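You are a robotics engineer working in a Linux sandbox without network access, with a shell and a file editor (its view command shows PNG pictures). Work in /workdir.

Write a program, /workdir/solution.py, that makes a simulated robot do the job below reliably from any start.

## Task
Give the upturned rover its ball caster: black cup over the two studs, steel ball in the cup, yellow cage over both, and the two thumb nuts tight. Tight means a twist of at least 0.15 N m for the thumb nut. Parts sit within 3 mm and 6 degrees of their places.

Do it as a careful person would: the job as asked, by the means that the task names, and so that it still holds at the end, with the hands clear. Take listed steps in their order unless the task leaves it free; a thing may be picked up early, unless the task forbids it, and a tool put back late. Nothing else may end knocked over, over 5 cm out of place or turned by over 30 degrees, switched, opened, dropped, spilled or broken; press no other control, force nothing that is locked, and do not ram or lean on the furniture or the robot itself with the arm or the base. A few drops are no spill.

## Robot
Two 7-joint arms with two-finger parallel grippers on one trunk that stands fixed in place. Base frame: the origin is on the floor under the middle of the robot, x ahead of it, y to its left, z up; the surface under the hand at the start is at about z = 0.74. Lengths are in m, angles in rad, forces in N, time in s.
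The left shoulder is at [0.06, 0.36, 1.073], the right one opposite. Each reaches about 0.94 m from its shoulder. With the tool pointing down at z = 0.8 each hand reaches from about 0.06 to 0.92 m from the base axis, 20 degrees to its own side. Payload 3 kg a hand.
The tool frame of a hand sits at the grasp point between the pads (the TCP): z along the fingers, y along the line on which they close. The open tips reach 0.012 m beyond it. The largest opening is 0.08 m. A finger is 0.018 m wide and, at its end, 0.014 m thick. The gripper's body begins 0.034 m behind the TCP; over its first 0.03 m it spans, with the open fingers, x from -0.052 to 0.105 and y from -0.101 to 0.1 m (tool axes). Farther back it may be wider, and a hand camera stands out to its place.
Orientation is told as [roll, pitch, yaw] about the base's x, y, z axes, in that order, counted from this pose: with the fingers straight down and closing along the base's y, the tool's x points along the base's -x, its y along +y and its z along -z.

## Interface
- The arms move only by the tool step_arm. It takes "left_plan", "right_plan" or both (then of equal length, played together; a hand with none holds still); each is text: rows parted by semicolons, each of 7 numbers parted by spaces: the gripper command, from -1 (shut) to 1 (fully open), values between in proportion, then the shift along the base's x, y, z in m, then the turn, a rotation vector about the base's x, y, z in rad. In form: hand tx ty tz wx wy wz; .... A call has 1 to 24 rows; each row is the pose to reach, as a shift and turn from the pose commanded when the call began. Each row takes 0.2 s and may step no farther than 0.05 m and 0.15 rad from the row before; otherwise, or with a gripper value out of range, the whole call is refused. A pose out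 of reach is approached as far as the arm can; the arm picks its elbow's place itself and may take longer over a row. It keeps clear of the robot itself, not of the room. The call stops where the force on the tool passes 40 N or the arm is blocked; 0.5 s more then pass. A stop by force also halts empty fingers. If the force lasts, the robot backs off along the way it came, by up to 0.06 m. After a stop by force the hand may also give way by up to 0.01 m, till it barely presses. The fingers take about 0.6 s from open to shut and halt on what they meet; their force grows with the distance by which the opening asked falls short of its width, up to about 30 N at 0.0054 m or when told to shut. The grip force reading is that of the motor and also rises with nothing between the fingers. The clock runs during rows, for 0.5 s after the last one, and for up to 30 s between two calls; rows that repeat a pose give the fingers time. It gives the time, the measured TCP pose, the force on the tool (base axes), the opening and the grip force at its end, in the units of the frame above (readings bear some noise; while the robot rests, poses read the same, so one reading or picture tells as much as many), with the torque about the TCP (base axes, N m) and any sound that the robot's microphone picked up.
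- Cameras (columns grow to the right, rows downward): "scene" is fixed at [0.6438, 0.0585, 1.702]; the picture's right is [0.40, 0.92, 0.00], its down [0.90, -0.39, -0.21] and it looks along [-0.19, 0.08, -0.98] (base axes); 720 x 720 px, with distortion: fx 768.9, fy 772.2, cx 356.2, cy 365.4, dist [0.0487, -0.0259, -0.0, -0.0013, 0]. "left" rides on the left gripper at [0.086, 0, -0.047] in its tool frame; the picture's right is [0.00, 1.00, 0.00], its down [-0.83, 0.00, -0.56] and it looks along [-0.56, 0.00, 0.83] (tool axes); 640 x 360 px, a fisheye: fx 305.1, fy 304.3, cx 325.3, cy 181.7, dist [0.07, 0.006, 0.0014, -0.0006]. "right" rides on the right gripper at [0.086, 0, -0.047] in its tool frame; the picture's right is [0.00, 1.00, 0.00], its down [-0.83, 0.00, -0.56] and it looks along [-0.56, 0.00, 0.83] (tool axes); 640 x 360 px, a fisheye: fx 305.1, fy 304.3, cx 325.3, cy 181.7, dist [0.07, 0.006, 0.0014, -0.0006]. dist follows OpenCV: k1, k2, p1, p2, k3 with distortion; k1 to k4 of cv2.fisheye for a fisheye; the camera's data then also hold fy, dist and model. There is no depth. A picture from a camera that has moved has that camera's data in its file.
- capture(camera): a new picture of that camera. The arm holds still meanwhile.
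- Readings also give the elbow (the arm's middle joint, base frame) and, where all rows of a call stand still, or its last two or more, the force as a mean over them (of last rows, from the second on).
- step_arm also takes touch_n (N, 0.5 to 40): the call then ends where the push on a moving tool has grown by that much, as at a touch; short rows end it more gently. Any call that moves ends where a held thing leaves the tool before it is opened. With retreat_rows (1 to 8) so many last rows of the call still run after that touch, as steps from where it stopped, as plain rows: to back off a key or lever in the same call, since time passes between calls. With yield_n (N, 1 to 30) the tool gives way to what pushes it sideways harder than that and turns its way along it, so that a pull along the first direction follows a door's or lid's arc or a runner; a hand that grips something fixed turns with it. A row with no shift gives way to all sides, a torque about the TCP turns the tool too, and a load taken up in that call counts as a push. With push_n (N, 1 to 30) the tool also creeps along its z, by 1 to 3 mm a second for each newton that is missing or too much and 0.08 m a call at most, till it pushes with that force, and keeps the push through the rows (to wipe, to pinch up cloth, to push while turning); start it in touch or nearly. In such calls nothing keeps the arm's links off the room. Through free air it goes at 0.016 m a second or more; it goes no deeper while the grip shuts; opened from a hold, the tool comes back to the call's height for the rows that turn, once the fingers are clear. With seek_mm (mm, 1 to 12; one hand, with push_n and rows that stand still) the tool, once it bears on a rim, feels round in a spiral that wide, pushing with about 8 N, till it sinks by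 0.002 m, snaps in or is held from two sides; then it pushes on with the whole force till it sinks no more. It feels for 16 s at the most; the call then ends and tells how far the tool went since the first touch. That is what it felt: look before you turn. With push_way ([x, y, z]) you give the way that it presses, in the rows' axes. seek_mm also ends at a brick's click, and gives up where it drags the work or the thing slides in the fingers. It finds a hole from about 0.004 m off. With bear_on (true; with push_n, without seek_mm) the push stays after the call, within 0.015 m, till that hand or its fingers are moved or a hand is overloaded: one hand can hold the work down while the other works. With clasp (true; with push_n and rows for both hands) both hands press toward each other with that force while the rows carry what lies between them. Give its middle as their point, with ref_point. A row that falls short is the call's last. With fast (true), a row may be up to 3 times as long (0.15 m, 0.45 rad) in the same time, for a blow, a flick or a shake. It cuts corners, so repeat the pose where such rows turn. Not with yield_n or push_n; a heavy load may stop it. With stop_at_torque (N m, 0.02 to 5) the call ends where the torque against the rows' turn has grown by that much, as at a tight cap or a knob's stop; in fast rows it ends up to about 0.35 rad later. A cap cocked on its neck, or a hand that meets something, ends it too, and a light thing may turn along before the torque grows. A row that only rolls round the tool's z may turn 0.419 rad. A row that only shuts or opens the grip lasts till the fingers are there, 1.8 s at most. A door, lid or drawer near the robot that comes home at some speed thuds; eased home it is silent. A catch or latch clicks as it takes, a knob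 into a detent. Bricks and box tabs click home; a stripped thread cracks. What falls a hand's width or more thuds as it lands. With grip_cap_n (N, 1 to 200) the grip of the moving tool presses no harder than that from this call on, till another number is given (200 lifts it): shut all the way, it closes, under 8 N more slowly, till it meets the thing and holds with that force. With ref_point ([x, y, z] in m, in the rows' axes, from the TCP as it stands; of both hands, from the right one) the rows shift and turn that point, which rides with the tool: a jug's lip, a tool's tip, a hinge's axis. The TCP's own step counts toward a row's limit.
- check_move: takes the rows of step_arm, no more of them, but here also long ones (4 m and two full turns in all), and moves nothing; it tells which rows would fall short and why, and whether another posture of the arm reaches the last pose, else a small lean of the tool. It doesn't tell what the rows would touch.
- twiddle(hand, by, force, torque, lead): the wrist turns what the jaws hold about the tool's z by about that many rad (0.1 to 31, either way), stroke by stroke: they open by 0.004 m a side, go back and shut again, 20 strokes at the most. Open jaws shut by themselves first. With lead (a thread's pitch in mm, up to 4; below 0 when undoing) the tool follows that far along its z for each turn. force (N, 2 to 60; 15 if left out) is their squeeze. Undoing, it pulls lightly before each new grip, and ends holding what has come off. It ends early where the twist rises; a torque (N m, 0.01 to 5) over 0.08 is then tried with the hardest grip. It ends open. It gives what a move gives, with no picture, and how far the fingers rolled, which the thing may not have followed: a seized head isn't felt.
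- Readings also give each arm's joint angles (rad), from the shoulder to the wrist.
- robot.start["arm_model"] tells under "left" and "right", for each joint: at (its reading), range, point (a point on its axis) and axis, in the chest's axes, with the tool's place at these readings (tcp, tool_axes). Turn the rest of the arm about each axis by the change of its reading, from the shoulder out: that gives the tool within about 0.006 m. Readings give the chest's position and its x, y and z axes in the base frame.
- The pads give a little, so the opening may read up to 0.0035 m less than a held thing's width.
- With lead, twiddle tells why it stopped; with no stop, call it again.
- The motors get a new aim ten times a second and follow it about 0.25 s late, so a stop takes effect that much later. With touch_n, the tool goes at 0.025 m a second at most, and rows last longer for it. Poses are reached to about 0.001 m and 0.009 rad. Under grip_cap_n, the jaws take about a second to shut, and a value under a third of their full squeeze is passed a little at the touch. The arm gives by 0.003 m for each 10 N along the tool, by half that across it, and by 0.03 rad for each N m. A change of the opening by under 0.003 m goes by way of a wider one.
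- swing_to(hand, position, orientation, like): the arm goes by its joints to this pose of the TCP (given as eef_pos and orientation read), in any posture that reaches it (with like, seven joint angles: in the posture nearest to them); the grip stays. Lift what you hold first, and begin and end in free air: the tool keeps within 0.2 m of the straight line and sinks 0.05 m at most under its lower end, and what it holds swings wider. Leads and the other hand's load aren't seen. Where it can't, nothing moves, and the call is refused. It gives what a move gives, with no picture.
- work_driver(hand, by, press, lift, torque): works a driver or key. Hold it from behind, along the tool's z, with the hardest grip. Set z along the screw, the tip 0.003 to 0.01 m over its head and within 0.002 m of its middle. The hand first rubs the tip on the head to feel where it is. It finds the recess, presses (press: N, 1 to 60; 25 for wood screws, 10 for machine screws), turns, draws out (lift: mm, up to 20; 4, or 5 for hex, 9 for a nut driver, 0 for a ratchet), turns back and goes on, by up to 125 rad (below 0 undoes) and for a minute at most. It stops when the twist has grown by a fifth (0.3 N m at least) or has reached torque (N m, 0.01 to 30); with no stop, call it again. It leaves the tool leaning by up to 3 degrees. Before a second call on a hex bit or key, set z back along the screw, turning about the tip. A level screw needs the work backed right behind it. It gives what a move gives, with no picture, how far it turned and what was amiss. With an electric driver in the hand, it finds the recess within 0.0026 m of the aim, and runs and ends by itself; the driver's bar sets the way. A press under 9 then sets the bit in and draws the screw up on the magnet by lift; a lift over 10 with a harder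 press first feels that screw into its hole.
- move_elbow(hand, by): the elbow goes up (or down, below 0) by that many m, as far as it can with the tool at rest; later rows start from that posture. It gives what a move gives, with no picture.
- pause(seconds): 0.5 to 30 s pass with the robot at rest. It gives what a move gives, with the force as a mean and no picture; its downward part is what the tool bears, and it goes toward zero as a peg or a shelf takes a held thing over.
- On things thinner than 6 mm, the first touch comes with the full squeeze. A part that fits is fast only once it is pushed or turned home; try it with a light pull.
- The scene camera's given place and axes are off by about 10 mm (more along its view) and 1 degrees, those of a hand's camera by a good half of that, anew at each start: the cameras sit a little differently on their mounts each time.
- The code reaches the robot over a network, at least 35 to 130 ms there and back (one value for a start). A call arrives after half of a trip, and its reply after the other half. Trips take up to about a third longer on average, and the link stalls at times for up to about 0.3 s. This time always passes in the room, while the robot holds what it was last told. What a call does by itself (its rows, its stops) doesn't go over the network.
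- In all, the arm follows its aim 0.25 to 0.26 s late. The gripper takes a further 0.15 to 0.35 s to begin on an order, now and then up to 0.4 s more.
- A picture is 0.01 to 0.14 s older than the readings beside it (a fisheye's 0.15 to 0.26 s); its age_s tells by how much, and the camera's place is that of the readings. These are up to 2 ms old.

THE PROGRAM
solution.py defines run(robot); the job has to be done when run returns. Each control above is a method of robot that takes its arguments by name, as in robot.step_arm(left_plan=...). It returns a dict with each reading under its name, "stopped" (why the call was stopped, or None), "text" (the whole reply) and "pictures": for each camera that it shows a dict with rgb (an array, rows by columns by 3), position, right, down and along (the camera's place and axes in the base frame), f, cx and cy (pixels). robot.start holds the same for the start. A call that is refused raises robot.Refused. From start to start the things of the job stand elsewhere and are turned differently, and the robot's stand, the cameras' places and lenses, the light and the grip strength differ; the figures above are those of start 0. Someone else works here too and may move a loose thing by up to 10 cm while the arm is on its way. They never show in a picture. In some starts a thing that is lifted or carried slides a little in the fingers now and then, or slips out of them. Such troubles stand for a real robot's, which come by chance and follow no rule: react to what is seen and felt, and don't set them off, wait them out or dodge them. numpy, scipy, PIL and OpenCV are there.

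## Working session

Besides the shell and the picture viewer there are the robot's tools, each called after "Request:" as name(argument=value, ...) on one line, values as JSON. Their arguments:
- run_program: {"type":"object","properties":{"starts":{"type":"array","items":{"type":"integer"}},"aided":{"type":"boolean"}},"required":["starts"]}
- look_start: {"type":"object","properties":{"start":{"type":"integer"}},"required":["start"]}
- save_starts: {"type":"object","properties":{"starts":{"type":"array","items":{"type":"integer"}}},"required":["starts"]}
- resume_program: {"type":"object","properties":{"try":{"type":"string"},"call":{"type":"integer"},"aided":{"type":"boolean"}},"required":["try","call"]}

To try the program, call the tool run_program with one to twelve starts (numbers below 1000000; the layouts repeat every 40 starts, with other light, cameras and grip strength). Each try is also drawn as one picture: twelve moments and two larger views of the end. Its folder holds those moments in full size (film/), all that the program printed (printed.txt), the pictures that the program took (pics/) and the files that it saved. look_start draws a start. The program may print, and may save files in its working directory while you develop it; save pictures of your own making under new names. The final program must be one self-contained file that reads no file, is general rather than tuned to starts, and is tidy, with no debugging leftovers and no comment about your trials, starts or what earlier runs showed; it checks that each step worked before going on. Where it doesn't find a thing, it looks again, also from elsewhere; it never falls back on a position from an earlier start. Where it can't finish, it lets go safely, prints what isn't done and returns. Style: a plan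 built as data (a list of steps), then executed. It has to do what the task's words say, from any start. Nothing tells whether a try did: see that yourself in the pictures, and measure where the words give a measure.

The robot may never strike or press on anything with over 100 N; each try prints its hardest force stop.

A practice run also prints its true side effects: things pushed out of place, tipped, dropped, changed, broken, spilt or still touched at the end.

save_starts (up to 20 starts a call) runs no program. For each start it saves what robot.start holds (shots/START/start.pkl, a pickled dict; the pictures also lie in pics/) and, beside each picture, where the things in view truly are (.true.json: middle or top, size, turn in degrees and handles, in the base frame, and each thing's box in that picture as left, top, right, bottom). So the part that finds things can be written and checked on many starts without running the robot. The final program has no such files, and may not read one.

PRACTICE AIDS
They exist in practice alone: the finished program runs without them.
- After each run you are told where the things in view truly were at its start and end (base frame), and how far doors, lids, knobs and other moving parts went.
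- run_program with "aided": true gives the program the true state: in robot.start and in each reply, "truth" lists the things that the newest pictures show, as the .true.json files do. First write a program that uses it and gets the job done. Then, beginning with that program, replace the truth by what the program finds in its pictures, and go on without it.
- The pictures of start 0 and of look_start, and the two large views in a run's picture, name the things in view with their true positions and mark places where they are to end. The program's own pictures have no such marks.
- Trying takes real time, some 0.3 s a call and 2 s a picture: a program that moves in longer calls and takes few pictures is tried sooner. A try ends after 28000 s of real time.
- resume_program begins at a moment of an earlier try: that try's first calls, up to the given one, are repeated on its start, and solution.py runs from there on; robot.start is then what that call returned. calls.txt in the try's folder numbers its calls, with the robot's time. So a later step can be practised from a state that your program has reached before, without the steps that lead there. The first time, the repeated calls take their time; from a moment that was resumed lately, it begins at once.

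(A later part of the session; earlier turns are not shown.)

```bash
cd /workdir; cat runs/049_start1022/printed.txt; ls runs/049_start1022 runs/049_start1022/pics | head -150; cat dev/src/a_head.py dev/src/b_vision.py
```

```text
find the rover and the parts
put the cup over the studs
  no cup is to be seen
  the fingers shut to 0 mm on the cup
put the ball in the cup
put the cage over both
put the first nut on its stud
tighten the first nut
  the first nut holds against 0.29 N m, -0.1 mm above the cage
put the second nut on its stud
tighten the second nut
  the second nut holds against 0.35 N m, 0.0 mm above the cage
let go
leave the rover where it stood
take the hands away
The caster is fitted and both nuts are tight.
runs/049_start1022:
calls.txt
film
film.png
pics
printed.txt
solution.py

runs/049_start1022/pics:
000_left.json
000_left.png
000_right.json
000_right.png
000_scene.json
000_scene.png
003_scene.json
003_scene.png
007_right.json
007_right.png
011_right.json
011_right.png
014_right.json
014_right.png
018_right.json
018_right.png
022_right.json
022_right.png
025_right.json
025_right.png
030_left.json
030_left.png
034_left.json
034_left.png
038_left.json
038_left.png
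041_left.json
041_left.png
045_left.json
045_left.png
049_left.json
049_left.png
054_right.json
054_right.png
056_scene.json
056_scene.png
061_left.json
061_left.png
066_left.json
066_left.png
071_left.json
071_left.png
075_left.json
075_left.png
080_left.json
080_left.png
085_left.json
085_left.png
090_left.json
090_left.png
095_right.json
095_right.png
100_left.json
100_left.png
105_right.json
105_right.png
110_left.json
110_left.png
113_left.json
113_left.png
117_left.json
117_left.png
120_left.json
120_left.png
125_right.json
125_right.png
130_left.json
130_left.png
135_right.json
135_right.png
139_left.json
139_left.png
145_left.json
145_left.png
150_right.json
150_right.png
152_scene.json
152_scene.png
155_left.json
155_left.png
160_left.json
160_left.png
172_left.json
172_left.png
175_left.json
175_left.png
180_left.json
180_left.png
190_left.json
190_left.png
205_left.json
205_left.png
208_left.json
208_left.png
212_left.json
212_left.png
222_left.json
222_left.png
237_left.json
237_left.png
240_left.json
240_left.png
245_left.json
245_left.png
255_left.json
255_left.png
273_left.json
273_left.png
276_left.json
276_left.png
280_left.json
280_left.png
290_left.json
290_left.png
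300_left.json
300_left.png
374_left.json
374_left.png
379_left.json
379_left.png
388_left.json
388_left.png
404_left.json
404_left.png
"""Fit the ball caster to the upturned rover.

The cameras survey the table, models of the parts are fitted to the edges in close views,
and every approach is guarded by touch.  The job is a list of steps (see make_plan); each
step checks its own result and is tried again when it fails.
"""
import copy
from collections import namedtuple

import cv2
import numpy as np
from scipy.spatial.transform import Rotation

# ---------------------------------------------------------------- measures (m, rad, N)

TABLE_Z = 0.74
BOARD_HEIGHT = 0.005

# The rover's frame lies on its deck midway between the studs; x runs through both studs
# and y toward the motors.
DECK_HEIGHT, DECK_THICKNESS = 0.050, 0.007
DECK_HALF_WIDTH, DECK_FRONT, DECK_BACK = 0.071, -0.0297, 0.1322
STUD_X, STUD_RADIUS, STUD_HEIGHT = 0.052, 0.0029, 0.024
MOTOR_X, MOTOR_Y, MOTOR_HALF_X, MOTOR_HALF_Y, MOTOR_HEIGHT = 0.046, 0.1043, 0.0209, 0.0202, 0.0215
WHEEL_X, WHEEL_HALF_WIDTH, WHEEL_RADIUS, WHEEL_TOP = 0.088, 0.010, 0.038, 0.045

# Cup, cage and nut have their frames in the middle of their undersides, the ball at its foot.
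PLATE_HALF_LENGTH, PLATE_HALF_WIDTH, PLATE_THICKNESS = 0.0657, 0.0207, 0.0061
HOLE_RADIUS = 0.0036
Boss = namedtuple("Boss", "radius bore top")
BOSS = {"cup": Boss(0.0149, 0.0094, 0.024), "cage": Boss(0.0192, 0.0112, 0.036)}
NUT_RADIUS, NUT_BORE, NUT_HEIGHT = 0.0125, 0.0034, 0.013
BALL_RADIUS = 0.0125

PLATES = {"cup", "cage"}

SHOULDER = {"left": np.array([0.06, 0.36, 1.073]), "right": np.array([0.06, -0.36, 1.073])}
FULL_OPENING, FINGERTIP = 0.08, 0.012
UP = np.array([0.0, 0.0, 1.0])
YAWS = np.arange(24) * np.pi / 12


class Setback(Exception):
    """An action did not have the effect that it should have had."""


class Blocked(Setback):
    """A hand met something on its way to this pose."""

    def __init__(self, message, pose):
        super().__init__(message)
        self.pose = pose


class WrongWayUp(Setback):
    """A nut slides down its stud without taking the thread."""


# ---------------------------------------------------------------- geometry

def rotation(vector):
    return Rotation.from_rotvec(vector).as_matrix()


def rotation_vector(matrix):
    return Rotation.from_matrix(matrix).as_rotvec()


def heading(angle):
    return np.stack([np.cos(angle), np.sin(angle), np.zeros_like(angle)], axis=-1)


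def bearing(vector):
    return float(np.arctan2(vector[1], vector[0]))


def wrap(angle, period=2 * np.pi):
    return (angle + period / 2) % period - period / 2


def ramp(values, low, high):
    return np.clip((values - low) / (high - low), 0.0, 1.0)


def at_height(point, z):
    return np.array([point[0], point[1], z])


def flat_distance(a, b):
    return float(np.hypot(a[0] - b[0], a[1] - b[1]))


class Pose:
    """A frame: its origin and, as columns, its axes."""

    def __init__(self, origin, axes=None):
        self.origin = np.array(origin, float)
        self.axes = np.eye(3) if axes is None else axes

    @staticmethod
    def turned(origin, yaw, lean=0.0):
        """A frame turned about the vertical and then leant about its own y."""
        return Pose(origin, rotation(yaw * UP) @ rotation([0.0, lean, 0.0]))

    def __matmul__(self, other):
        return Pose(self.to_world(other.origin), self.axes @ other.axes)

    def inverse(self):
        return Pose(-self.axes.T @ self.origin, self.axes.T)

    def to_world(self, points):
        return np.asarray(points) @ self.axes.T + self.origin

    def to_local(self, points):
        return (np.asarray(points) - self.origin) @ self.axes

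    def nudged(self, change):
        """The frame shifted by change[:3] and turned by change[3:], in its own axes."""
        return self @ Pose(change[:3], rotation(change[3:]))

    def shifted(self, shift):
        return Pose(self.origin + shift, self.axes)

    @property
    def yaw(self):
        return bearing(self.axes[:, 0])

    @property
    def slant(self):
        return float(np.arccos(np.clip(self.axes[2, 2], -1.0, 1.0)))


def rolled(pose, angle):
    return pose @ Pose.turned(np.zeros(3), angle)


# ---------------------------------------------------------------- shapes

Solid = namedtuple("Solid", "x y half_x half_y bottom top is_round")


def box(x, y, half_x, half_y, bottom, top):
    return Solid(x, y, half_x, half_y, bottom, top, False)


def cylinder(x, y, radius, bottom, top):
    return Solid(x, y, radius, radius, bottom, top, True)


def sideways_distance(solid, x, y):
    """How far points lie outside the solid as seen from above (below 0: inside)."""
    if solid.is_round:
        return np.hypot(x - solid.x, y - solid.y) - solid.half_x
    return np.maximum(abs(x - solid.x) - solid.half_x, abs(y - solid.y) - solid.half_y)


def solid_points(solid, spacing):
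    """A lattice of points that fills a box or covers a cylinder's side."""
    spans = [(solid.x - solid.half_x, solid.x + solid.half_x),
             (solid.y - solid.half_y, solid.y + solid.half_y), (solid.bottom, solid.top)]
    ticks = [np.linspace(low, high, int((high - low) / spacing) + 2) for low, high in spans]
    if solid.is_round:
        rim = solid.half_x * heading(np.arange(16) * np.pi / 8) + (solid.x, solid.y, 0.0)
        return np.concatenate([rim + z * UP for z in ticks[2]])
    return np.stack(np.meshgrid(*ticks), axis=-1).reshape(-1, 3)


DECK = box(0.0, (DECK_FRONT + DECK_BACK) / 2, DECK_HALF_WIDTH, (DECK_BACK - DECK_FRONT) / 2,
           -DECK_THICKNESS, 0.0)
STUDS = [cylinder(side * STUD_X, 0.0, STUD_RADIUS, 0.0, STUD_HEIGHT) for side in (-1, 1)]
MOTORS = [box(side * MOTOR_X, MOTOR_Y, MOTOR_HALF_X, MOTOR_HALF_Y, 0.0, MOTOR_HEIGHT)
          for side in (-1, 1)]
WHEELS = [box(side * WHEEL_X, MOTOR_Y, WHEEL_HALF_WIDTH, WHEEL_RADIUS,
              WHEEL_TOP - 2 * WHEEL_RADIUS, WHEEL_TOP) for side in (-1, 1)]
PLATE = box(0.0, 0.0, PLATE_HALF_LENGTH, PLATE_HALF_WIDTH, 0.0, PLATE_THICKNESS)
SOLIDS = {
    "rover": [DECK, *STUDS, *MOTORS, *WHEELS],
    "cup": [PLATE, cylinder(0.0, 0.0, BOSS["cup"].radius, PLATE_THICKNESS, BOSS["cup"].top)],
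    "cage": [PLATE, cylinder(0.0, 0.0, BOSS["cage"].radius, PLATE_THICKNESS, BOSS["cage"].top)],
    "nut": [cylinder(0.0, 0.0, NUT_RADIUS, 0.0, NUT_HEIGHT)],
    "ball": [cylinder(0.0, 0.0, BALL_RADIUS, 0.0, 2 * BALL_RADIUS)],
}

# A hand's frame is at its grasp point; with the fingers down, z is up, the fingers close
# along y and the camera is on the side of -x.  The palm is a cross of body and camera mount.
PALM = [box(0.0, 0.0, 0.03, 0.101, 0.034, 0.064), box(-0.0265, 0.0, 0.0785, 0.027, 0.034, 0.064)]


def finger_solids(opening):
    return [box(0.0, side * (opening + thickness) / 2, 0.009, thickness / 2, bottom, top)
            for side in (-1, 1)
            for thickness, bottom, top in ((0.016, -FINGERTIP, 0.006), (0.024, 0.006, 0.034))]


class Thing:
    """The rover or a part, where it is believed to be."""

    def __init__(self, kind, pose):
        self.kind = kind
        self.pose = pose

    @property
    def position(self):
        return self.pose.origin

    @property
    def on_its_side(self):
        return self.pose.slant > 1.0

    def distance(self, points, with_space_below=False):
        """How far points lie outside the thing, or outside it and all that it covers."""
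        x, y, z = np.moveaxis(self.pose.to_local(points), -1, 0)
        distances = []
        for solid in SOLIDS[self.kind]:
            above = z - solid.top
            upright = above if with_space_below else np.maximum(above, solid.bottom - z)
            distances.append(np.maximum(sideways_distance(solid, x, y), upright))
        return np.min(distances, axis=0)


def middle(thing):
    return thing.pose.to_world([0.0, DECK.y if thing.kind == "rover" else 0.0, 0.0])


# ---------------------------------------------------------------- pictures

class Mount:
    """How a camera really sits, as a nudge from where it is said to sit."""

    def __init__(self):
        self.error = np.zeros(6)
        self.calibrated = False


class Grid:
    """Square cells over the table; rows run along x and columns along y."""

    def __init__(self, low, high, step):
        self.low, self.step = np.array(low[:2]), step
        ticks = [np.arange(low[axis], high[axis] + step / 2, step) for axis in (0, 1)]
        self.x, self.y = np.meshgrid(*ticks, indexing="ij")

    @staticmethod
    def around(centre, radius, step):
        return Grid(centre - radius, centre + radius, step)

    def points(self, z):
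        return np.stack([self.x, self.y, np.full_like(self.x, z)], axis=-1)

    def read(self, values, points):
        cells = np.rint((points[..., :2] - self.low) / self.step).astype(int)
        cells = np.clip(cells, 0, np.array(self.x.shape) - 1)
        return values[cells[..., 0], cells[..., 1]]

    def disc(self, radius):
        size = 2 * int(round(radius / self.step)) + 1
        return cv2.getStructuringElement(cv2.MORPH_ELLIPSE, (size, size))


class View:
    """A picture and the camera that took it."""

    def __init__(self, picture, mount):
        self.rgb = np.asarray(picture["rgb"], np.float32)
        self.lens = picture
        self.mount = mount
        self.stated_pose = Pose(picture["position"], np.column_stack(
            [picture["right"], picture["down"], picture["along"]]))
        self.usable = np.zeros(self.rgb.shape[:2], np.uint8)
        self.usable[3:-3, 3:-3] = 1

    @property
    def pose(self):
        return self.stated_pose.nudged(self.mount.error)

    def project(self, points, pose=None):
        x, y, z = np.moveaxis((pose or self.pose).to_local(points), -1, 0)
        off_axis = np.hypot(x, y) + 1e-12
        angle = np.arctan2(off_axis, z)
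        k = self.lens["dist"]
        if self.lens["model"] == "fisheye":
            angle = np.minimum(angle, 1.5)
            radius = angle * np.polyval([k[3], k[2], k[1], k[0], 1.0], angle ** 2)
        else:
            slope = np.tan(np.minimum(angle, 0.9))
            radius = slope * np.polyval([k[4], k[1], k[0], 1.0], slope ** 2)
        return np.stack([self.lens["cx"] + self.lens["f"] * radius * x / off_axis,
                         self.lens["cy"] + self.lens["fy"] * radius * y / off_axis], axis=-1)

    def colours(self, pixels):
        pixels = pixels.astype(np.float32)
        return cv2.remap(self.rgb, pixels[..., 0], pixels[..., 1], cv2.INTER_CUBIC,
                         borderMode=cv2.BORDER_REPLICATE).clip(0, 255)

    def shows(self, pixels):
        cells = np.clip(np.rint(pixels).astype(int), 0, np.array(self.usable.shape[::-1]) - 1)
        return self.usable[cells[..., 1], cells[..., 0]] > 0

    def without(self, pose, solids):
        """The same view, less the part of the picture that these solids cover."""
        view = copy.copy(self)
        view.usable = self.usable.copy()
        for solid in solids:
            pixels = self.project(pose.to_world(solid_points(solid, 0.02)))
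            hull = cv2.convexHull(np.rint(pixels).astype(np.int32))
            cv2.fillConvexPoly(view.usable, hull, 0)
            cv2.polylines(view.usable, [hull], True, 0, 5 if self.mount.calibrated else 40)
        return view

    def from_above(self, grid, z):
        """The picture laid onto a level grid, and which cells it shows."""
        pixels = self.project(grid.points(z))
        return self.colours(pixels), self.shows(pixels)


# ---------------------------------------------------------------- outlines

# An outline runs anticlockwise as the camera sees it.  Its cue weighs red, green and blue so
# that the inside exceeds the outside; with no cue any contrast will do.
Outline = namedtuple("Outline", "points tangents cues")
BLUE, YELLOW = np.array([-1.0, -0.3, 0.3]), np.array([0.6, 0.4, -1.0])
DARK, ANY = np.array([-0.15, -0.25, -0.6]), np.zeros(3)
EDGE_SPACING = 0.002


def outline(points, tangents, cue):
    return Outline(points, np.broadcast_to(tangents, points.shape),
                   np.broadcast_to(cue, points.shape))


def line(start, end, cue, trim):
    start, end = np.array(start), np.array(end)
    length = np.linalg.norm(end - start)
    tangent = (end - start) / length
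    along = np.linspace(trim, length - trim, max(2, int((length - 2 * trim) / EDGE_SPACING)))
    return outline(start + along[:, None] * tangent, tangent, cue)


def arc(centre, radius, cue, start=0.0, end=2 * np.pi):
    count = max(2, int((end - start) * max(radius / EDGE_SPACING * 1.3, 3.0)))
    angles = start + (np.arange(count) + 0.5) / count * (end - start)
    return outline(centre + radius * heading(angles), heading(angles + np.pi / 2), cue)


def box_outlines(solid, eye, cue, trim, with_creases=False):
    """The box's silhouette and, if asked for, the top edges of the sides that face the eye."""
    signs = np.array([(1, -1), (1, 1), (-1, 1), (-1, -1)])
    corners = signs * (solid.half_x, solid.half_y) + (solid.x, solid.y)
    over, under = eye[2] - solid.top, solid.bottom - eye[2]
    outlines = []
    for side, (start, end) in enumerate(zip(corners, np.roll(corners, -1, axis=0))):
        beyond = (eye[:2] - start) @ heading(side * np.pi / 2)[:2]
        first, last = (start, end) if beyond > 0 else (end, start)
        if (beyond > 0) != (under > 0):
            outlines.append(line([*first, solid.bottom], [*last, solid.bottom], cue, trim))
        if (beyond > 0) != (over > 0):
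            outlines.append(line([*last, solid.top], [*first, solid.top], cue, trim))
        if with_creases and beyond > 0.6 * over > 0:
            outlines.append(line([*start, solid.top], [*end, solid.top], ANY, trim))
    return outlines


def cylinder_outlines(solid, eye, cue, trim):
    """The far rim, the two flanks and the near foot."""
    foot, top = (np.array([solid.x, solid.y, z]) for z in (solid.bottom, solid.top))
    radius, toward, span = solid.half_x, bearing(eye - foot), flat_distance(eye, foot)
    if span <= radius:
        return [arc(top, radius, cue)]
    half = np.arccos(radius / span)
    right, left = radius * heading(toward + half), radius * heading(toward - half)
    return [arc(top, radius, cue, toward + half, toward - half + 2 * np.pi),
            line(foot + right, top + right, cue, trim), line(top + left, foot + left, cue, trim),
            arc(foot, radius, cue, toward - half, toward + half)]


def outlines_of(kind, eye):
    """The edges of a thing as seen from the eye, all in the thing's own frame."""
    if kind == "rover":
        parts = box_outlines(DECK, eye, BLUE, 0.004)
        for stud in STUDS:
            parts += cylinder_outlines(stud, eye, ANY, 0.002)[1:3]
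        for motor in MOTORS:
            parts += box_outlines(motor, eye, ANY, 0.008)
    elif kind == "nut":
        parts = cylinder_outlines(SOLIDS[kind][0], eye, YELLOW, 0.002)
        parts.append(arc(NUT_HEIGHT * UP, NUT_BORE, -YELLOW + 2 * DARK))
    else:
        cue = DARK if kind == "cup" else YELLOW
        parts = box_outlines(PLATE, eye, cue, 0.003, with_creases=True)
        parts += cylinder_outlines(SOLIDS[kind][1], eye, ANY, 0.002)[:3]
        parts.append(arc(BOSS[kind].top * UP, BOSS[kind].bore, ANY))
        parts += [arc(np.array([stud.x, 0.0, PLATE_THICKNESS]), HOLE_RADIUS, ANY)
                  for stud in STUDS]
    return Outline(*(np.concatenate(column) for column in zip(*parts)))


# ---------------------------------------------------------------- fitting models to edges

Edges = namedtuple("Edges", "view points pixels normals expected")
Fit = namedtuple("Fit", "pose support")
FAINTEST_EDGE = 0.05

# How far a fit may expect to move a thing along and about its own axes.
HELD_STILL = 1e-6
LEVEL = np.array([0.02, 0.02, HELD_STILL, HELD_STILL, HELD_STILL, 0.2])
UPRIGHT = np.array([0.02, 0.02, 0.002, HELD_STILL, HELD_STILL, 0.2])
LYING = np.array([0.01, 0.01, 0.0005, 0.02, 0.02, 0.2])
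FREE = np.array([0.01, 0.01, 0.005, 0.02, 0.02, 0.2])
TUMBLED = np.array([0.01, 0.01, 0.01, 0.1, 0.1, 0.2])
ON_RIM = np.array([0.002, 0.01, 0.01, 0.3, HELD_STILL, HELD_STILL])
PLATE_IN_HAND = np.array([0.002, 0.002, 0.002, 0.03, 0.02, 0.02])
NUT_IN_HAND = np.array([0.0005, 0.0002, 0.0005, HELD_STILL, 0.01, HELD_STILL])
MOUNT_SPREAD = np.array([0.006, 0.006, 0.006, 0.012, 0.012, 0.012])


def in_sight(points, eye, things):
    """Which points are hidden from the eye by none of the things."""
    steps = np.geomspace(0.002, 0.14, 36)
    rays = (eye - points) / np.linalg.norm(eye - points, axis=1, keepdims=True)
    path = points[:, None] + steps[:, None] * rays[:, None]
    seen = np.ones(len(points), bool)
    for thing in things:
        seen &= (thing.distance(path) > 0.02 * steps - 0.0004).all(axis=1)
    return seen


def find_edges(thing, view, others, reach):
    """The strongest edge within reach (pixels) across each visible point of the outlines."""
    eye = view.pose.origin
    model = outlines_of(thing.kind, thing.pose.to_local(eye))
    points = thing.pose.to_world(model.points)
    pixels = view.project(points)
    tangents = view.project(thing.pose.to_world(model.points + 1e-4 * model.tangents)) - pixels
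    stride = np.linalg.norm(tangents, axis=1, keepdims=True) + 1e-12
    tangents /= stride
    normals = np.column_stack([-tangents[:, 1], tangents[:, 0]])
    cued = model.cues.any(axis=1)
    visible = view.shows(pixels) & in_sight(points, eye, [thing, *others]) & (stride[:, 0] > 0.03)
    if reach > 3 and cued.any():
        visible &= cued

    offsets = np.arange(-reach - 1.0, reach + 1.1, 0.25)
    across = pixels[:, None] + offsets[:, None] * normals[:, None]
    profiles = np.mean([view.colours(across + side * tangents[:, None]) for side in (-1, 0, 1)], 0)
    steps = profiles[:, :-6] - profiles[:, 6:]
    offsets = offsets[3:-3]
    strength = np.where(cued[:, None], (steps * model.cues[:, None]).sum(axis=2),
                        np.sqrt((steps ** 2).mean(axis=2)))
    strength /= profiles.mean(axis=(1, 2))[:, None] + 30.0

    rows = np.arange(len(points))
    best = np.clip(strength.argmax(axis=1), 1, len(offsets) - 2)
    before, peak, after = (strength[rows, best + k] for k in (-1, 0, 1))
    found = visible & (peak > FAINTEST_EDGE) & (peak >= before) & (peak >= after)
    offset = offsets[best] + 0.125 * (before - after) / np.minimum(before - 2 * peak + after, -1e-9)
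    return Edges(view, model.points[found], (pixels + offset[:, None] * normals)[found],
                 normals[found], int(visible.sum()))


def fit(thing, views, spread, others=(), reaches=(9, 6, 3, 2, 2), apparent=None):
    """Move a thing's model onto the edges in the views, and tell how much of it the last shows.

    Given where the thing appears to be in each view, their common mount is corrected too.
    """
    mount, calibrate = views[0].mount, apparent is not None
    others = [other for other in others if flat_distance(other.position, thing.position) < 0.25]
    spread = np.concatenate([spread, MOUNT_SPREAD]) if calibrate else spread
    state = np.concatenate([np.zeros(6), mount.error]) if calibrate else np.zeros(6)

    def misfit(state):
        pose = thing.pose.nudged(state[:6])
        gaps = []
        for seen in edges:
            camera = seen.view.stated_pose.nudged(state[6:]) if calibrate else None
            pixels = seen.view.project(pose.to_world(seen.points), camera)
            gaps.append(((pixels - seen.pixels) * seen.normals).sum(axis=1))
        return np.concatenate(gaps)

    for reach in reaches:
        guesses, apparent = apparent or [thing.pose.nudged(state[:6])] * len(views), None
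        edges = [find_edges(Thing(thing.kind, guess), view, others, reach)
                 for guess, view in zip(guesses, views)]
        gaps = misfit(state)
        slopes = np.column_stack([(misfit(state + nudge) - gaps) / 1e-6
                                  for nudge in 1e-6 * np.eye(len(state))])
        change = np.zeros_like(state)
        for scale in np.geomspace(reach, max(0.6, reach / 5), 8):
            weighted = slopes.T / (1 + ((gaps + slopes @ change) / scale) ** 2)
            change = -np.linalg.solve(weighted @ slopes + np.diag(spread ** -2.0),
                                      weighted @ gaps + state / spread ** 2)
        state = state + change
        if calibrate:
            mount.error = state[6:]

    agreeing = abs(misfit(state)[sum(len(seen.points) for seen in edges[:-1]):]) < 1.0
    return Fit(thing.pose.nudged(state[:6]), float(agreeing.sum() / max(edges[-1].expected, 24)))


def close_fit(thing, views, spread, others=()):
    """Fit a thing that is seen from so near that its creases may be taken for its outline.

    Where the views cannot be reconciled, the last one decides.
    """
    first = fit(thing, views, spread, others, reaches=(12, 8, 5, 3, 2, 2))
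    nearby = [thing] + [Thing(thing.kind, first.pose @ Pose(0.001 * heading(angle)))
                        for angle in np.arange(4) * np.pi / 2]
    fits = [first] + [fit(guess, views, spread, others, reaches=(3, 2, 2)) for guess in nearby]
    if len(views) > 1 and max(result.support for result in fits) < 0.6:
        fits.append(close_fit(thing, views[-1:], spread, others))
    return max(fits, key=lambda result: result.support)


def ball_likeness(view, centres):
    """A ball has a faint rim; it mirrors calm ground below its horizon and lamps above it."""
    toward = view.pose.origin - centres.mean(axis=0)
    pixel = np.linalg.norm(toward) / view.lens["f"]
    toward /= np.linalg.norm(toward)
    across = np.cross(toward, [1.0, 1.0, 0.0])
    across /= np.linalg.norm(across)
    axes = np.array([across, np.cross(toward, across), toward])

    def shade(offsets):
        return np.log(view.colours(view.project(centres[:, None] + offsets)) + 12.0)

    rim = heading(np.arange(40) * np.pi / 20) @ axes
    inside, outside, beyond = (shade((BALL_RADIUS + k * pixel) * rim) for k in (-1, 1, 3))
    edge = abs(outside - inside).mean(axis=2) - abs(beyond - outside).mean(axis=2)

    disc = np.mgrid[-8:9, -8:9].reshape(2, -1).T / 8.0
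    disc = disc[np.linalg.norm(disc, axis=1) < 0.97]
    facing = np.sqrt(1 - (disc ** 2).sum(axis=1))
    normals = np.column_stack([disc, facing]) @ axes
    rise = 2 * facing * normals[:, 2] - toward[2]
    ground, room = rise < -0.1, rise > 0.05
    mirrored = shade(BALL_RADIUS * normals)
    mirrored -= np.median(mirrored[:, ground], axis=1, keepdims=True)
    odd, bright = ramp(abs(mirrored).max(axis=2), 0.1, 0.3), ramp(mirrored.min(axis=2), 0.15, 0.5)
    lamps = 0.3 - abs(bright[:, room].mean(axis=1) - 0.3)
    return (np.clip(edge / 0.1, -1, 1).mean(axis=1) + 1.3 * lamps + 0.27 * odd[:, room].mean(axis=1)
            - (0.8 * odd + 1.5 * bright)[:, ground].mean(axis=1))


def fit_ball(ball, views):
    """Find the ball near its believed place in each view, and cross the lines of sight."""
    centre = ball.position + BALL_RADIUS * UP
    centres = Grid.around(centre, 0.01, 0.0006).points(centre[2]).reshape(-1, 3)
    rises = np.linspace(-0.008, 0.008, 33)
    tracks, supports = [], []
    for view in views:
        likeness = ball_likeness(view, centres)
        ray = centres[likeness.argmax()] - view.pose.origin
        tracks.append(view.pose.origin + ray + np.outer(rises / ray[2], ray) - BALL_RADIUS * UP)
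        supports.append(likeness.max())
    costs = np.var(tracks, axis=0).sum(axis=1) / 0.0006 ** 2 + (rises / 0.005) ** 2
    foot = tracks[-1][np.where(tracks[-1][:, 2] > TABLE_Z - 0.0003, costs, np.inf).argmin()]
    return Fit(Pose(foot, ball.pose.axes), float(min(supports)))
```

```bash
cd /workdir; cat dev/src/c_find.py; cat dev/debug.py
```

```text
# ---------------------------------------------------------------- finding things

Sighting = namedtuple("Sighting", "score pose")
Pattern = namedtuple("Pattern", "height step radius period least_score")
PATTERNS = {
    "rover": Pattern(DECK_HEIGHT, 0.004, 0.19, 2 * np.pi, 0.5),
    "cup": Pattern(0.008, 0.0025, 0.09, np.pi, 0.55),
    "cage": Pattern(0.008, 0.0025, 0.09, np.pi, 0.55),
    "nut": Pattern(0.010, 0.0015, 0.03, None, 0.65),
    "ball": Pattern(0.015, 0.0015, 0.03, None, 0.75),
}
TINT = {"cup": "dark", "cage": "yellow"}
LEAST_BALL_SCORE = 1.6
LEAST_SUPPORT = {"rover": 0.4, "cup": 0.5, "cage": 0.5, "nut": 0.35, "ball": 0.35}
LEAST_SILHOUETTE = 0.5

# How a stray plate may lie: how high its middle is over the table or deck, and its slope.
PROPPED = [(height, slope) for height in (0.004, 0.014, 0.025)
           for slope in (0.0, 0.2, -0.2, 0.45, -0.45) if 0.05 * abs(slope) < height + 0.007]


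def blurred(image, grid, width):
    return cv2.GaussianBlur(image, (0, 0), width / grid.step)


def shades(view, grid, z):
    """The view from above as logarithms, 0 for the colour of the bare table."""
    colours, shown = view.from_above(grid, z)
    pixels = np.log(view.rgb[::4, ::4].reshape(-1, 3) + 12.0)
    plain = pixels[np.ptp(pixels, axis=1) < 0.3]
    brightness = plain.mean(axis=1)
    table = np.median(plain[brightness >= np.median(brightness)], axis=0)
    return np.log(colours + 12.0) - table, shown


def tints(shade):
    """How surely each cell is blue, yellow or dark."""
    red, green, blue = np.moveaxis(shade, -1, 0)
    return {"blue": ramp(blue - np.maximum(red, green), 0.15, 0.4),
            "yellow": ramp(np.minimum(red, green) - blue, 0.3, 0.6),
            "dark": ramp(-shade.max(axis=-1), 0.35, 0.75)}


def contrast(shade, grid):
    """The change of shade over 2 mm at each cell."""
    smooth = blurred(shade, grid, 0.0008)
    slopes = np.gradient(smooth, grid.step, axis=(0, 1))
    return 0.002 * np.sqrt((slopes[0] ** 2 + slopes[1] ** 2).mean(axis=-1))


def sharpness(view, grid):
    """How much fine detail the picture has at each cell of the table."""
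    shade = np.log(view.rgb + 12.0)
    detail = abs(cv2.GaussianBlur(shade, (0, 0), 0.9) - cv2.GaussianBlur(shade, (0, 0), 2.2))
    detail = cv2.dilate(detail.mean(axis=2), np.ones((3, 3)))
    pixels = view.project(grid.points(TABLE_Z + BOARD_HEIGHT)).astype(np.float32)
    return cv2.remap(detail, pixels[..., 0], pixels[..., 1], cv2.INTER_LINEAR)


def template(kind, x, y, on_deck):
    """Weights by tint that add up to about 1 on the thing and to 0 on an even ground."""
    def mean_of(region):
        return region / region.sum()

    def band(solid, inner, outer):
        distance = sideways_distance(solid, x, y)
        return (inner < distance) & (distance < outer)

    if kind == "rover":
        motors, wheels = (np.any([band(solid, -1, -0.002) for solid in solids], axis=0)
                          for solids in (MOTORS, WHEELS))
        deck = band(DECK, -1, -0.002) & ~motors & (y > PLATE_HALF_WIDTH + 0.005)
        around = band(DECK, 0.004, 0.02)
        return {"blue": mean_of(deck) - 0.4 * mean_of(motors) - 0.6 * mean_of(around),
                "dark": 0.25 * (mean_of(wheels) - mean_of(motors))}
    solid = SOLIDS[kind][0]
    if kind == "nut":
        around = mean_of(band(solid, 0.005, 0.013))
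        yellow = mean_of(band(solid, -0.008, -0.001)) - 1.5 * around
        return {"yellow": yellow} if on_deck else {"yellow": yellow, "blue": -around}
    inside = band(solid, -1, -0.002) & (np.hypot(x, y) > BOSS[kind].radius)
    ends = abs(x) > PLATE_HALF_LENGTH
    around = band(solid, 0.003, 0.013)
    weights = mean_of(inside) - 0.6 * mean_of(around & ~ends) - 0.4 * mean_of(around & ends)
    return {TINT[kind]: weights}


def template_scores(kind, shade, shown, grid, on_deck):
    """For each cell, the best match of the thing's template and the yaw that gives it."""
    pattern = PATTERNS[kind]
    layers = {name: np.where(shown, layer, 0.3).astype(np.float32)
              for name, layer in tints(shade).items()}
    half = int(pattern.radius / grid.step)
    x, y = np.mgrid[-half:half + 1, -half:half + 1] * grid.step
    yaws = np.arange(0.0, pattern.period, np.pi / 40) if pattern.period else np.zeros(1)
    scores = []
    for yaw in yaws:
        weights = template(kind, x * np.cos(yaw) + y * np.sin(yaw),
                           y * np.cos(yaw) - x * np.sin(yaw), on_deck)
        scores.append(sum(cv2.filter2D(layers[name], -1, kernel.astype(np.float32))
                          for name, kernel in weights.items()))
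    return np.max(scores, axis=0), yaws[np.argmax(scores, axis=0)]


def ball_scores(shade, shown, grid, strayed):
    """The ball is a speckled spot with a bright, cool glint, as light as the calm ground round it.

    A ball that has strayed may have rolled against something, so one calm side will do.
    """
    half = int(PATTERNS["ball"].radius / grid.step)
    x, y = np.mgrid[-half:half + 1, -half:half + 1] * grid.step
    radius = np.hypot(x, y)
    spot, ring = radius < 0.011, (0.017 <= radius) & (radius < 0.022)

    def mean(image, region):
        return cv2.filter2D(np.float32(image), -1, np.float32(region / region.sum()))

    red, _, blue = np.moveaxis(shade, -1, 0)
    grey = blurred(shade.mean(axis=-1), grid, 0.0008)
    cool = blurred(blue + 0.7 * (blue - red), grid, 0.0015)
    cool -= cv2.medianBlur(np.uint8(100 + 50 * cool.clip(-2, 3)), 2 * half + 1) / 50.0 - 2
    glint = (0.7 * ramp(cv2.dilate(grey, grid.disc(0.009)), -0.1, 0.4)
             + 0.3 * ramp(cv2.dilate(cool, grid.disc(0.009)), 0.15, 0.65))
    busy, painted = ramp(contrast(shade, grid), 0.05, 0.15), ramp(np.ptp(shade, axis=-1), 0.35, 0.7)
    down, across = np.gradient(grey)
    streaky = (np.hypot(mean(down ** 2 - across ** 2, spot), mean(2 * down * across, spot))
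               / np.maximum(mean(down ** 2 + across ** 2, spot), 1e-6))
    ground = mean(grey, ring)
    dark = 0.6 * ramp(ground - mean(grey, spot), 0.1, 0.4) + ramp(-ground, 0.7, 1.1)
    sides = [x * way[0] + y * way[1] > 0 for way in heading(YAWS[::3])] if strayed else [True]
    unrest = np.min([mean(busy + painted, ring & side) for side in sides], axis=0)
    score = glint + mean(busy - painted, spot) - 0.6 * streaky - dark - 0.7 * unrest
    return np.where(mean(shown, radius < 0.02) > 0.98, score, 0.0), np.zeros_like(score)


def sightings(kind, view, low, high, strayed=False, on_deck=False):
    """Where a thing of this kind seems to stand between two corners of the table, best first."""
    pattern = PATTERNS[kind]
    floor = TABLE_Z + (DECK_HEIGHT if on_deck else 0.0)
    grid = Grid(low - pattern.radius, high + pattern.radius, pattern.step)
    shade, shown = shades(view, grid, floor + pattern.height)
    if kind == "ball":
        scores, yaws = ball_scores(shade, shown, grid, strayed)
    else:
        scores, yaws = template_scores(kind, shade, shown, grid, on_deck)
    scores[(grid.x < low[0]) | (grid.x > high[0]) | (grid.y < low[1]) | (grid.y > high[1])] = 0.0
    z = floor + (DECK_HEIGHT if kind == "rover" else 0.0 if on_deck else BOARD_HEIGHT / 2)
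    least_score = pattern.least_score * (0.7 if strayed else 1.0)
    found = []
    while scores.max() > least_score and len(found) < (12 if strayed else 6):
        cell = np.unravel_index(scores.argmax(), scores.shape)
        span = np.hypot(grid.x - grid.x[cell], grid.y - grid.y[cell])
        weights = np.maximum(scores - 0.9 * scores[cell], 0.0) * (span < 0.01)
        centre = [np.average(grid.x, weights=weights), np.average(grid.y, weights=weights), z]
        found.append(Sighting(float(scores[cell]), Pose.turned(centre, yaws[cell])))
        scores[span < 0.75 * pattern.radius] = 0.0
    if kind == "ball":
        fits = [fit_ball(Thing(kind, seen.pose), [view]) for seen in found]
        found = [Sighting(seen.score + result.support, result.pose)
                 for seen, result in zip(found, fits)]
        found = [seen for seen in found if seen.score > LEAST_BALL_SCORE]
    return sorted(found, key=lambda seen: -seen.score)


def new_sightings(kind, view, low, high, known, strayed):
    """The sightings that the known things do not explain; a stray part may be on the deck."""
    rovers = [thing for thing in known if thing.kind == "rover"]
    found = [seen for seen in sightings(kind, view, low, high, strayed)
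             if in_sight(seen.pose.origin[None] + 0.012 * UP, view.pose.origin, rovers)[0]]
    if strayed and kind != "ball":
        for thing in known:
            if kind == "nut" and thing.kind == "cage":
                view = view.without(thing.pose, SOLIDS["cage"])
        found += [seen for seen in sightings(kind, view, low, high, strayed, on_deck=True)
                  if rovers[0].distance(seen.pose.origin) < 0.01]
    return [seen for seen in sorted(found, key=lambda seen: -seen.score)
            if all(flat_distance(seen.pose.origin, thing.position) > 0.018
                   for thing in known if thing.kind == kind)]


def fit_propped(plate, view, others):
    """Fit a plate that may rest on something or lean against it."""
    def best(guesses):
        fits = [fit(Thing(plate.kind, guess), [view], TUMBLED, others) for guess in guesses]
        return max(fits, key=lambda result: result.support
                   * (result.pose.origin[2] > plate.position[2] - 0.008))

    ray = plate.position + PATTERNS[plate.kind].height * UP - view.pose.origin
    sloped = best(Pose.turned(plate.position + ray * height / ray[2], plate.pose.yaw, slope)
                  for height, slope in PROPPED)
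    return best(sloped.pose.nudged([0.0, 0.0, 0.0, roll, 0.0, 0.0])
                for roll in np.linspace(-0.45, 0.45, 7))


def fit_on_rim(nut, view, others):
    """Fit a nut that stands on its rim; the face toward the camera counts as its top."""
    centre = nut.position + NUT_RADIUS * UP
    toward = bearing(view.pose.origin - centre)
    guesses = [Pose.turned(centre, toward + turn, np.pi / 2) @ Pose(-NUT_HEIGHT / 2 * UP)
               for turn in np.linspace(-1.4, 1.4, 8)]
    return max((fit(Thing("nut", guess), [view], ON_RIM, others) for guess in guesses),
               key=lambda result: result.support)


def fit_on_edge(plate, view, others):
    """Fit a plate that lies on one of its long edges, starting from its best silhouette."""
    centre = plate.position + PLATE_HALF_WIDTH * UP
    grid = Grid.around(centre, 0.13, 0.002)
    shade, shown = shades(view, grid, centre[2])
    layer = np.float32(tints(shade)[TINT[plate.kind]] * shown)
    guesses = []
    for turn in np.add.outer([0.0, np.pi], np.linspace(-0.3, 0.3, 7)).ravel():
        pose = Pose.turned(centre, plate.pose.yaw + turn).nudged([0, 0, 0, np.pi / 2, 0, 0])
        covered = shown & ~view.without(pose, SOLIDS[plate.kind]).from_above(grid, centre[2])[1]
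        around = (cv2.dilate(np.uint8(covered), grid.disc(0.008)) > 0) & ~covered
        weights = covered / max(1, covered.sum()) - around / max(1, around.sum())
        scores = cv2.filter2D(layer, -1, np.float32(weights))
        cell = np.unravel_index(scores.argmax(), scores.shape)
        guesses.append(Sighting(scores[cell], Pose(grid.points(centre[2])[cell], pose.axes)))
    score, pose = max(guesses, key=lambda guess: guess.score)
    in_picture = view.shows(view.project(pose.to_world(solid_points(PLATE, 0.02))))
    if score < LEAST_SILHOUETTE or in_picture.mean() < 0.8:
        return Fit(pose, 0.0)
    fits = [fit(Thing(plate.kind, pose.nudged([0.0, rise, 0.0, roll, 0.0, 0.0])), [view], TUMBLED,
                others) for rise in (0.0, 0.008) for roll in (-0.3, 0.0, 0.3)]
    return max(fits, key=lambda result: result.support
               * (result.pose.origin[2] > centre[2] - 0.008))


TILTED_FITS = {"cup": (fit_propped, fit_on_edge), "cage": (fit_propped, fit_on_edge),
               "nut": (fit_on_rim,)}


def fit_to_grasp(part, views, others, strayed):
    """Fit a part from just above; a stray plate may also be tilted otherwise than it seemed."""
    if part.kind == "ball":
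        return fit_ball(part, views)
    spreads = [UPRIGHT, TUMBLED] if strayed and part.kind in PLATES else [UPRIGHT]
    return max((close_fit(part, views, spread, others) for spread in spreads),
               key=lambda result: result.support)


def nut_slide(nut, view):
    """How far a nut has slid down in the fingers, as its dark bore shows."""
    slides = np.arange(-0.002, 0.012, 0.0005)
    tops = nut.pose.to_world(NUT_HEIGHT * UP) - slides[:, None] * UP
    bore, face = (view.colours(view.project(tops[:, None] + radius * heading(YAWS))).sum(axis=-1)
                  for radius in (0.6 * NUT_BORE, 2 * NUT_BORE))
    return slides[np.argmax(np.percentile(face + 30, 30, axis=1) / (bore + 30).mean(axis=1))]


def fit_in_hand(part, view):
    """Fit a held part, which may have slid down or turned in the fingers."""
    if part.kind == "nut":
        slid = Thing("nut", part.pose.shifted(-nut_slide(part, view) * UP))
        return max(Fit(slid.pose, LEAST_SUPPORT["nut"]), close_fit(slid, [view], NUT_IN_HAND),
                   key=lambda result: result.support)
    fits = []
    for slide, turn in [(slide, turn) for slide in (0.0, 0.008) for turn in (0.0, -0.1, 0.1)]:
        guess = Thing(part.kind, rolled(part.pose, turn).shifted(-slide * UP))
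        fits.append(close_fit(guess, [view], PLATE_IN_HAND))
        if fits[-1].support > 0.75:
            break
    return max(fits, key=lambda result: result.support)


def recognise(thing, view, radius, others, spread, strayed=False):
    """The pose of a thing within the radius of where it is believed to be, if it shows there."""
    period = PATTERNS[thing.kind].period
    found = new_sightings(thing.kind, view, thing.position - radius, thing.position + radius,
                          others, strayed)
    found.sort(key=lambda seen: 2 * flat_distance(seen.pose.origin, thing.position) - seen.score)
    for sighting in found[:3]:
        if thing.kind == "ball":
            return sighting.pose
        turn = wrap(sighting.pose.yaw - thing.pose.yaw, period) if period else 0.0
        guess = Thing(thing.kind, Pose.turned(sighting.pose.origin, thing.pose.yaw + turn))
        result = fit(guess, [view], spread, others)
        for fit_tilted in TILTED_FITS[thing.kind] if strayed else ():
            tilted = fit_tilted(guess, view, others)
            if tilted.support > max(result.support, LEAST_SUPPORT[thing.kind]) + 0.1:
                result = tilted
        if result.support >= LEAST_SUPPORT[thing.kind]:
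            return result.pose
    return None


def tinted_share(plate, view):
    """How much of a level plate shows in the plate's own colour."""
    grid = Grid.around(plate.position, PLATE_HALF_LENGTH, 0.002)
    z = plate.position[2] + PLATE_THICKNESS / 2
    shade, shown = shades(view, grid, z)
    shown &= plate.distance(grid.points(z)) < -0.002
    return tints(shade)[TINT[plate.kind]][shown].sum() / max(1, shown.sum())


def ball_shows_in_cup(view, foot):
    """Whether the cup's mouth holds something that is neither black nor the deck's blue."""
    grid = Grid.around(foot, 0.005, 0.0005)
    shade, shown = shades(view, grid, foot[2] + 1.7 * BALL_RADIUS)
    return (shown & (shade.max(axis=-1) > -0.45) & (tints(shade)["blue"] < 0.5)).mean() > 0.2


def table_edge(roughness, shown, grid, spots):
    """How far each cell lies inside the table's near edge, the last long line before the spots."""
    nearest = min(spots, key=lambda spot: spot[0])
    across = grid.y[0] - nearest[1]
    slopes = np.linspace(-0.15, 0.15, 31)[:, None]
    roughness = cv2.dilate(roughness, grid.disc(grid.step))
    for x in np.arange(nearest[0] - 0.008, nearest[0] - 0.16, -grid.step):
        lines = np.stack(np.broadcast_arrays(x + slopes * across, grid.y[0]), axis=-1)
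        seen = grid.read(shown, lines)
        shares = (seen & (grid.read(roughness, lines) > 0.035)).sum(axis=1) / seen.sum(1).clip(150)
        if shares.max() > 0.75:
            return grid.x - x - slopes[shares.argmax()] * (grid.y - nearest[1])
    return grid.x - nearest[0] + 0.015


class Ground:
    """What one view tells about the table between the known things.

    The table reaches at least to the things and to the spots where parts were picked up.
    The spot of a part that is about to be lifted counts as bare.
    """

    LOW_CLUTTER, BULKY_CLUTTER = 0.012, 0.043

    def __init__(self, view, centre, things, spots, lifted=None):
        self.grid = grid = Grid.around(centre, 0.36, 0.002)
        shade, in_picture = shades(view, grid, TABLE_Z + BOARD_HEIGHT)
        shown, vacated, taken = in_picture.copy(), False, np.zeros_like(in_picture)
        for thing in things:
            rest = view.without(thing.pose, SOLIDS[thing.kind])
            hidden = in_picture & ~rest.from_above(grid, TABLE_Z + BOARD_HEIGHT)[1]
            shown &= ~hidden
            if thing is lifted:
                vacated = cv2.dilate(np.uint8(hidden), grid.disc(0.006)) > 0
            else:
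                taken |= thing.distance(grid.points(TABLE_Z), with_space_below=True) < 0.01
        roughness = contrast(shade, grid)
        odd = (np.ptp(shade, axis=-1) > 0.5) | (shade.max(axis=-1) < -0.75)
        rough = np.uint8(shown & ((roughness > 0.07) | odd) | ~in_picture)
        bulky = cv2.morphologyEx(rough, cv2.MORPH_CLOSE, grid.disc(0.012))
        bulky = cv2.morphologyEx(bulky, cv2.MORPH_OPEN, grid.disc(0.02))
        self.heights = TABLE_Z + np.maximum(self.LOW_CLUTTER * rough, self.BULKY_CLUTTER * bulky)
        self.certainty = np.maximum(ramp(sharpness(view, grid), 0.0, 0.08) ** 2, odd | (bulky > 0))
        self.inland = table_edge(roughness, shown, grid, [*spots, *map(middle, things)])
        bare = (shown & (rough == 0) | vacated) & (bulky == 0) & (self.inland > 0)
        self.room = cv2.distanceTransform(np.uint8(bare & ~taken), cv2.DIST_L2, 5) * grid.step

    def under(self, points):
        """How likely points are to be inside something rather than in a soft shadow or in air."""
        inside = points[..., 2] < self.grid.read(self.heights, points)
        return inside * np.maximum(0.1, self.grid.read(self.certainty, points))




# ======== dev wrapper
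import sys as _sys, time as _time, builtins as _b
_logf=open('log.txt','w')
def _p(*a): _b.print(*a,file=_logf,flush=True)
def print(*a):
    _p(*a)
    if str(a[0]).startswith(('  ','Not done','The caster')): _b.print(*a)
np.set_printoptions(precision=4, suppress=True, linewidth=200)
_NAME={'rover':'upturned rover','cup':'caster cup','cage':'caster cage','nut':'thumb nut','ball':'steel ball'}
class _Spy:
    def __init__(s, robot):
        s._r=robot; s.start=robot.start; s.Refused=robot.Refused; s.n=0; s.t=0; s.truth=robot.start.get('truth') or []; s.log=open('calls_log.txt','w'); s.seen={}
    def __getattr__(s,k):
        f=getattr(s._r,k)
        def g(**kw):
            s.n+=1; r=f(**kw); s.t=r.get('t',s.t)
            if r.get('truth'): s.truth=r['truth']
            h='left' if 'left_plan' in kw else 'right' if 'right_plan' in kw else None
            extra=[l for l in r['text'].split('\n') if l and not l.startswith(('left_','right_','chest','t:')) and 'joints allow' not in l] if k!='capture' else ''
            o={a:b for a,b in kw.items() if not a.endswith('plan')}
            line=f"#{s.n} t={s.t} {k} {o} "
            if h: line+=f"{h} rows={kw[h+'_plan'].count(';')+1} p={r[h+'_eef_pos']} o={r[h+'_orientation']} F={r[h+'_force']} T={r[h+'_wrist_torque']} w={r[h+'_grip_width']} J={r[h+'_joint angles']} E={r[h+'_elbow']} "
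            s.log.write(line+str(extra)+'\n'); s.log.flush()
            if extra and not (r.get('stopped') and 'touch' in str(r['stopped']) and len(extra)==1): _p('    ',f'#{s.n} t={s.t}',str(extra)[:260])
            if k=='capture':
                for p in r['pictures'].values(): p['tag']=f"{int(s.t):03d}{kw['camera'][0]}"
            return r
        return g
_spy=None; _fits=[]
_fit=fit
def fit(thing,views,spread,others=(),**kw):
    r=_fit(thing,views,spread,others,**kw)
    if not _sys._getframe(1).f_code.co_name.startswith('<') and _sys._getframe(1).f_code.co_name not in ('best','fit_on_edge','fit_propped','fit_on_rim'): _note(thing,views,spread,others,kw,r,_sys._getframe(1).f_code.co_name,_sys._getframe(2).f_code.co_name)
    return r
def _wrapfit(name):
    f=globals()[name]
    def g(thing,view,others):
        r=f(thing,view,others); _note(thing,[view],UPRIGHT,others,{},r,name,'tilted'); return r
    globals()[name]=g
_wrapfit('fit_on_rim'); _wrapfit('fit_propped'); _wrapfit('fit_on_edge')
TILTED_FITS={k:tuple(globals()[f.__name__] for f in v) for k,v in TILTED_FITS.items()}
def _note(thing,views,spread,others,kw,r,who,who2):
    T=[t for t in _spy.truth if t['name']==_NAME[thing.kind] and 'foot_top_z' in t]; e=''
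    if T:
        def err(t):
            p=Pose.turned(t['centre'],np.radians(t.get('yaw',0)))
            o=at_height(p.to_world([0,-.056,0]),.79) if thing.kind=='rover' else at_height(p.origin,t['foot_top_z'][0])
            return (r.pose.origin-o)*1000
        e=' err '+str(np.round(min(map(err,T),key=np.linalg.norm),1))
    _p(f"      fit {who2}/{who} {thing.kind} {[v.lens.get('tag') for v in views]} sup {r.support:.2f} at {r.pose.origin} yaw {r.pose.yaw:.3f} sl {r.pose.slant:.3f} moved {np.round(1000*(r.pose.origin-thing.position),1)}{e}"+(f" mount {views[0].mount.error}" if 'apparent' in kw else ''))
    _fits.append(dict(who=who,who2=who2,kind=thing.kind,pose=(thing.pose.origin,thing.pose.axes),out=(r.pose.origin,r.pose.axes),sup=r.support,spread=spread,kw={k:v for k,v in kw.items() if k!='apparent'},
        others=[(o.kind,o.pose.origin,o.pose.axes) for o in others],truth=T,
        views=[(v.lens.get('tag'),np.array(v.lens['position']),v.mount.error.copy(),np.packbits(v.usable)) for v in views]))
    return r
_fb=fit_ball
def fit_ball(thing,views):
    r=_fb(thing,views)
    if len(views)>1:
        T=[t for t in _spy.truth if t['name']=='steel ball']
        _p(f"      ball {[v.lens.get('tag') for v in views]} sup {r.support:.2f} at {r.pose.origin} moved {np.round(1000*(r.pose.origin-thing.position),1)} err {T and np.round(1000*(r.pose.origin+BALL_RADIUS*UP-T[0]['centre']),1)}")
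    return r
_cf=close_fit
def close_fit(thing,views,spread,others=()):
    global fit
    keep,fit=fit,_fit
    try: r=_cf(thing,views,spread,others)
    finally: fit=keep
    _note(thing,views,spread,others,{},r,_sys._getframe(1).f_code.co_name,_sys._getframe(2).f_code.co_name); return r
_bg=best_grasp
def best_grasp(part,hands,placers,surroundings,*a,**kw):
    g=_bg(part,hands,placers,surroundings,*a,**kw)
    if g and len(hands)==2: _p(f"    grasp #{_spy.n} {part.kind} {g.hand.name} cost {g.cost:.1f} crowd {surroundings.crowding(g.pose):.1f} yaw {g.pose.yaw:.2f} lean {-np.arcsin(g.pose.axes[2,0]):.2f} direct {g.direct}")
    return g
_sd=best_set_down
def best_set_down(*a):
    p=_sd(*a); _p('    set down at',p and p.origin); return p
_rs=best_rover_shift
def best_rover_shift(*a):
    p=_rs(*a); _p('    rover shift',p); return p
_co=carry_out
def carry_out(bench,step):
    _p(f'== #{_spy.n} t={_spy.t}'); return _co(bench,step)
_run=run
def run(robot):
    global _spy
    import pickle,gzip
    _spy=_Spy(robot)
    try: _run(_spy)
    finally:
        pickle.dump(_fits,gzip.open('fits.pkl.gz','wb')); _p('end',_spy.n,_spy.t)
```

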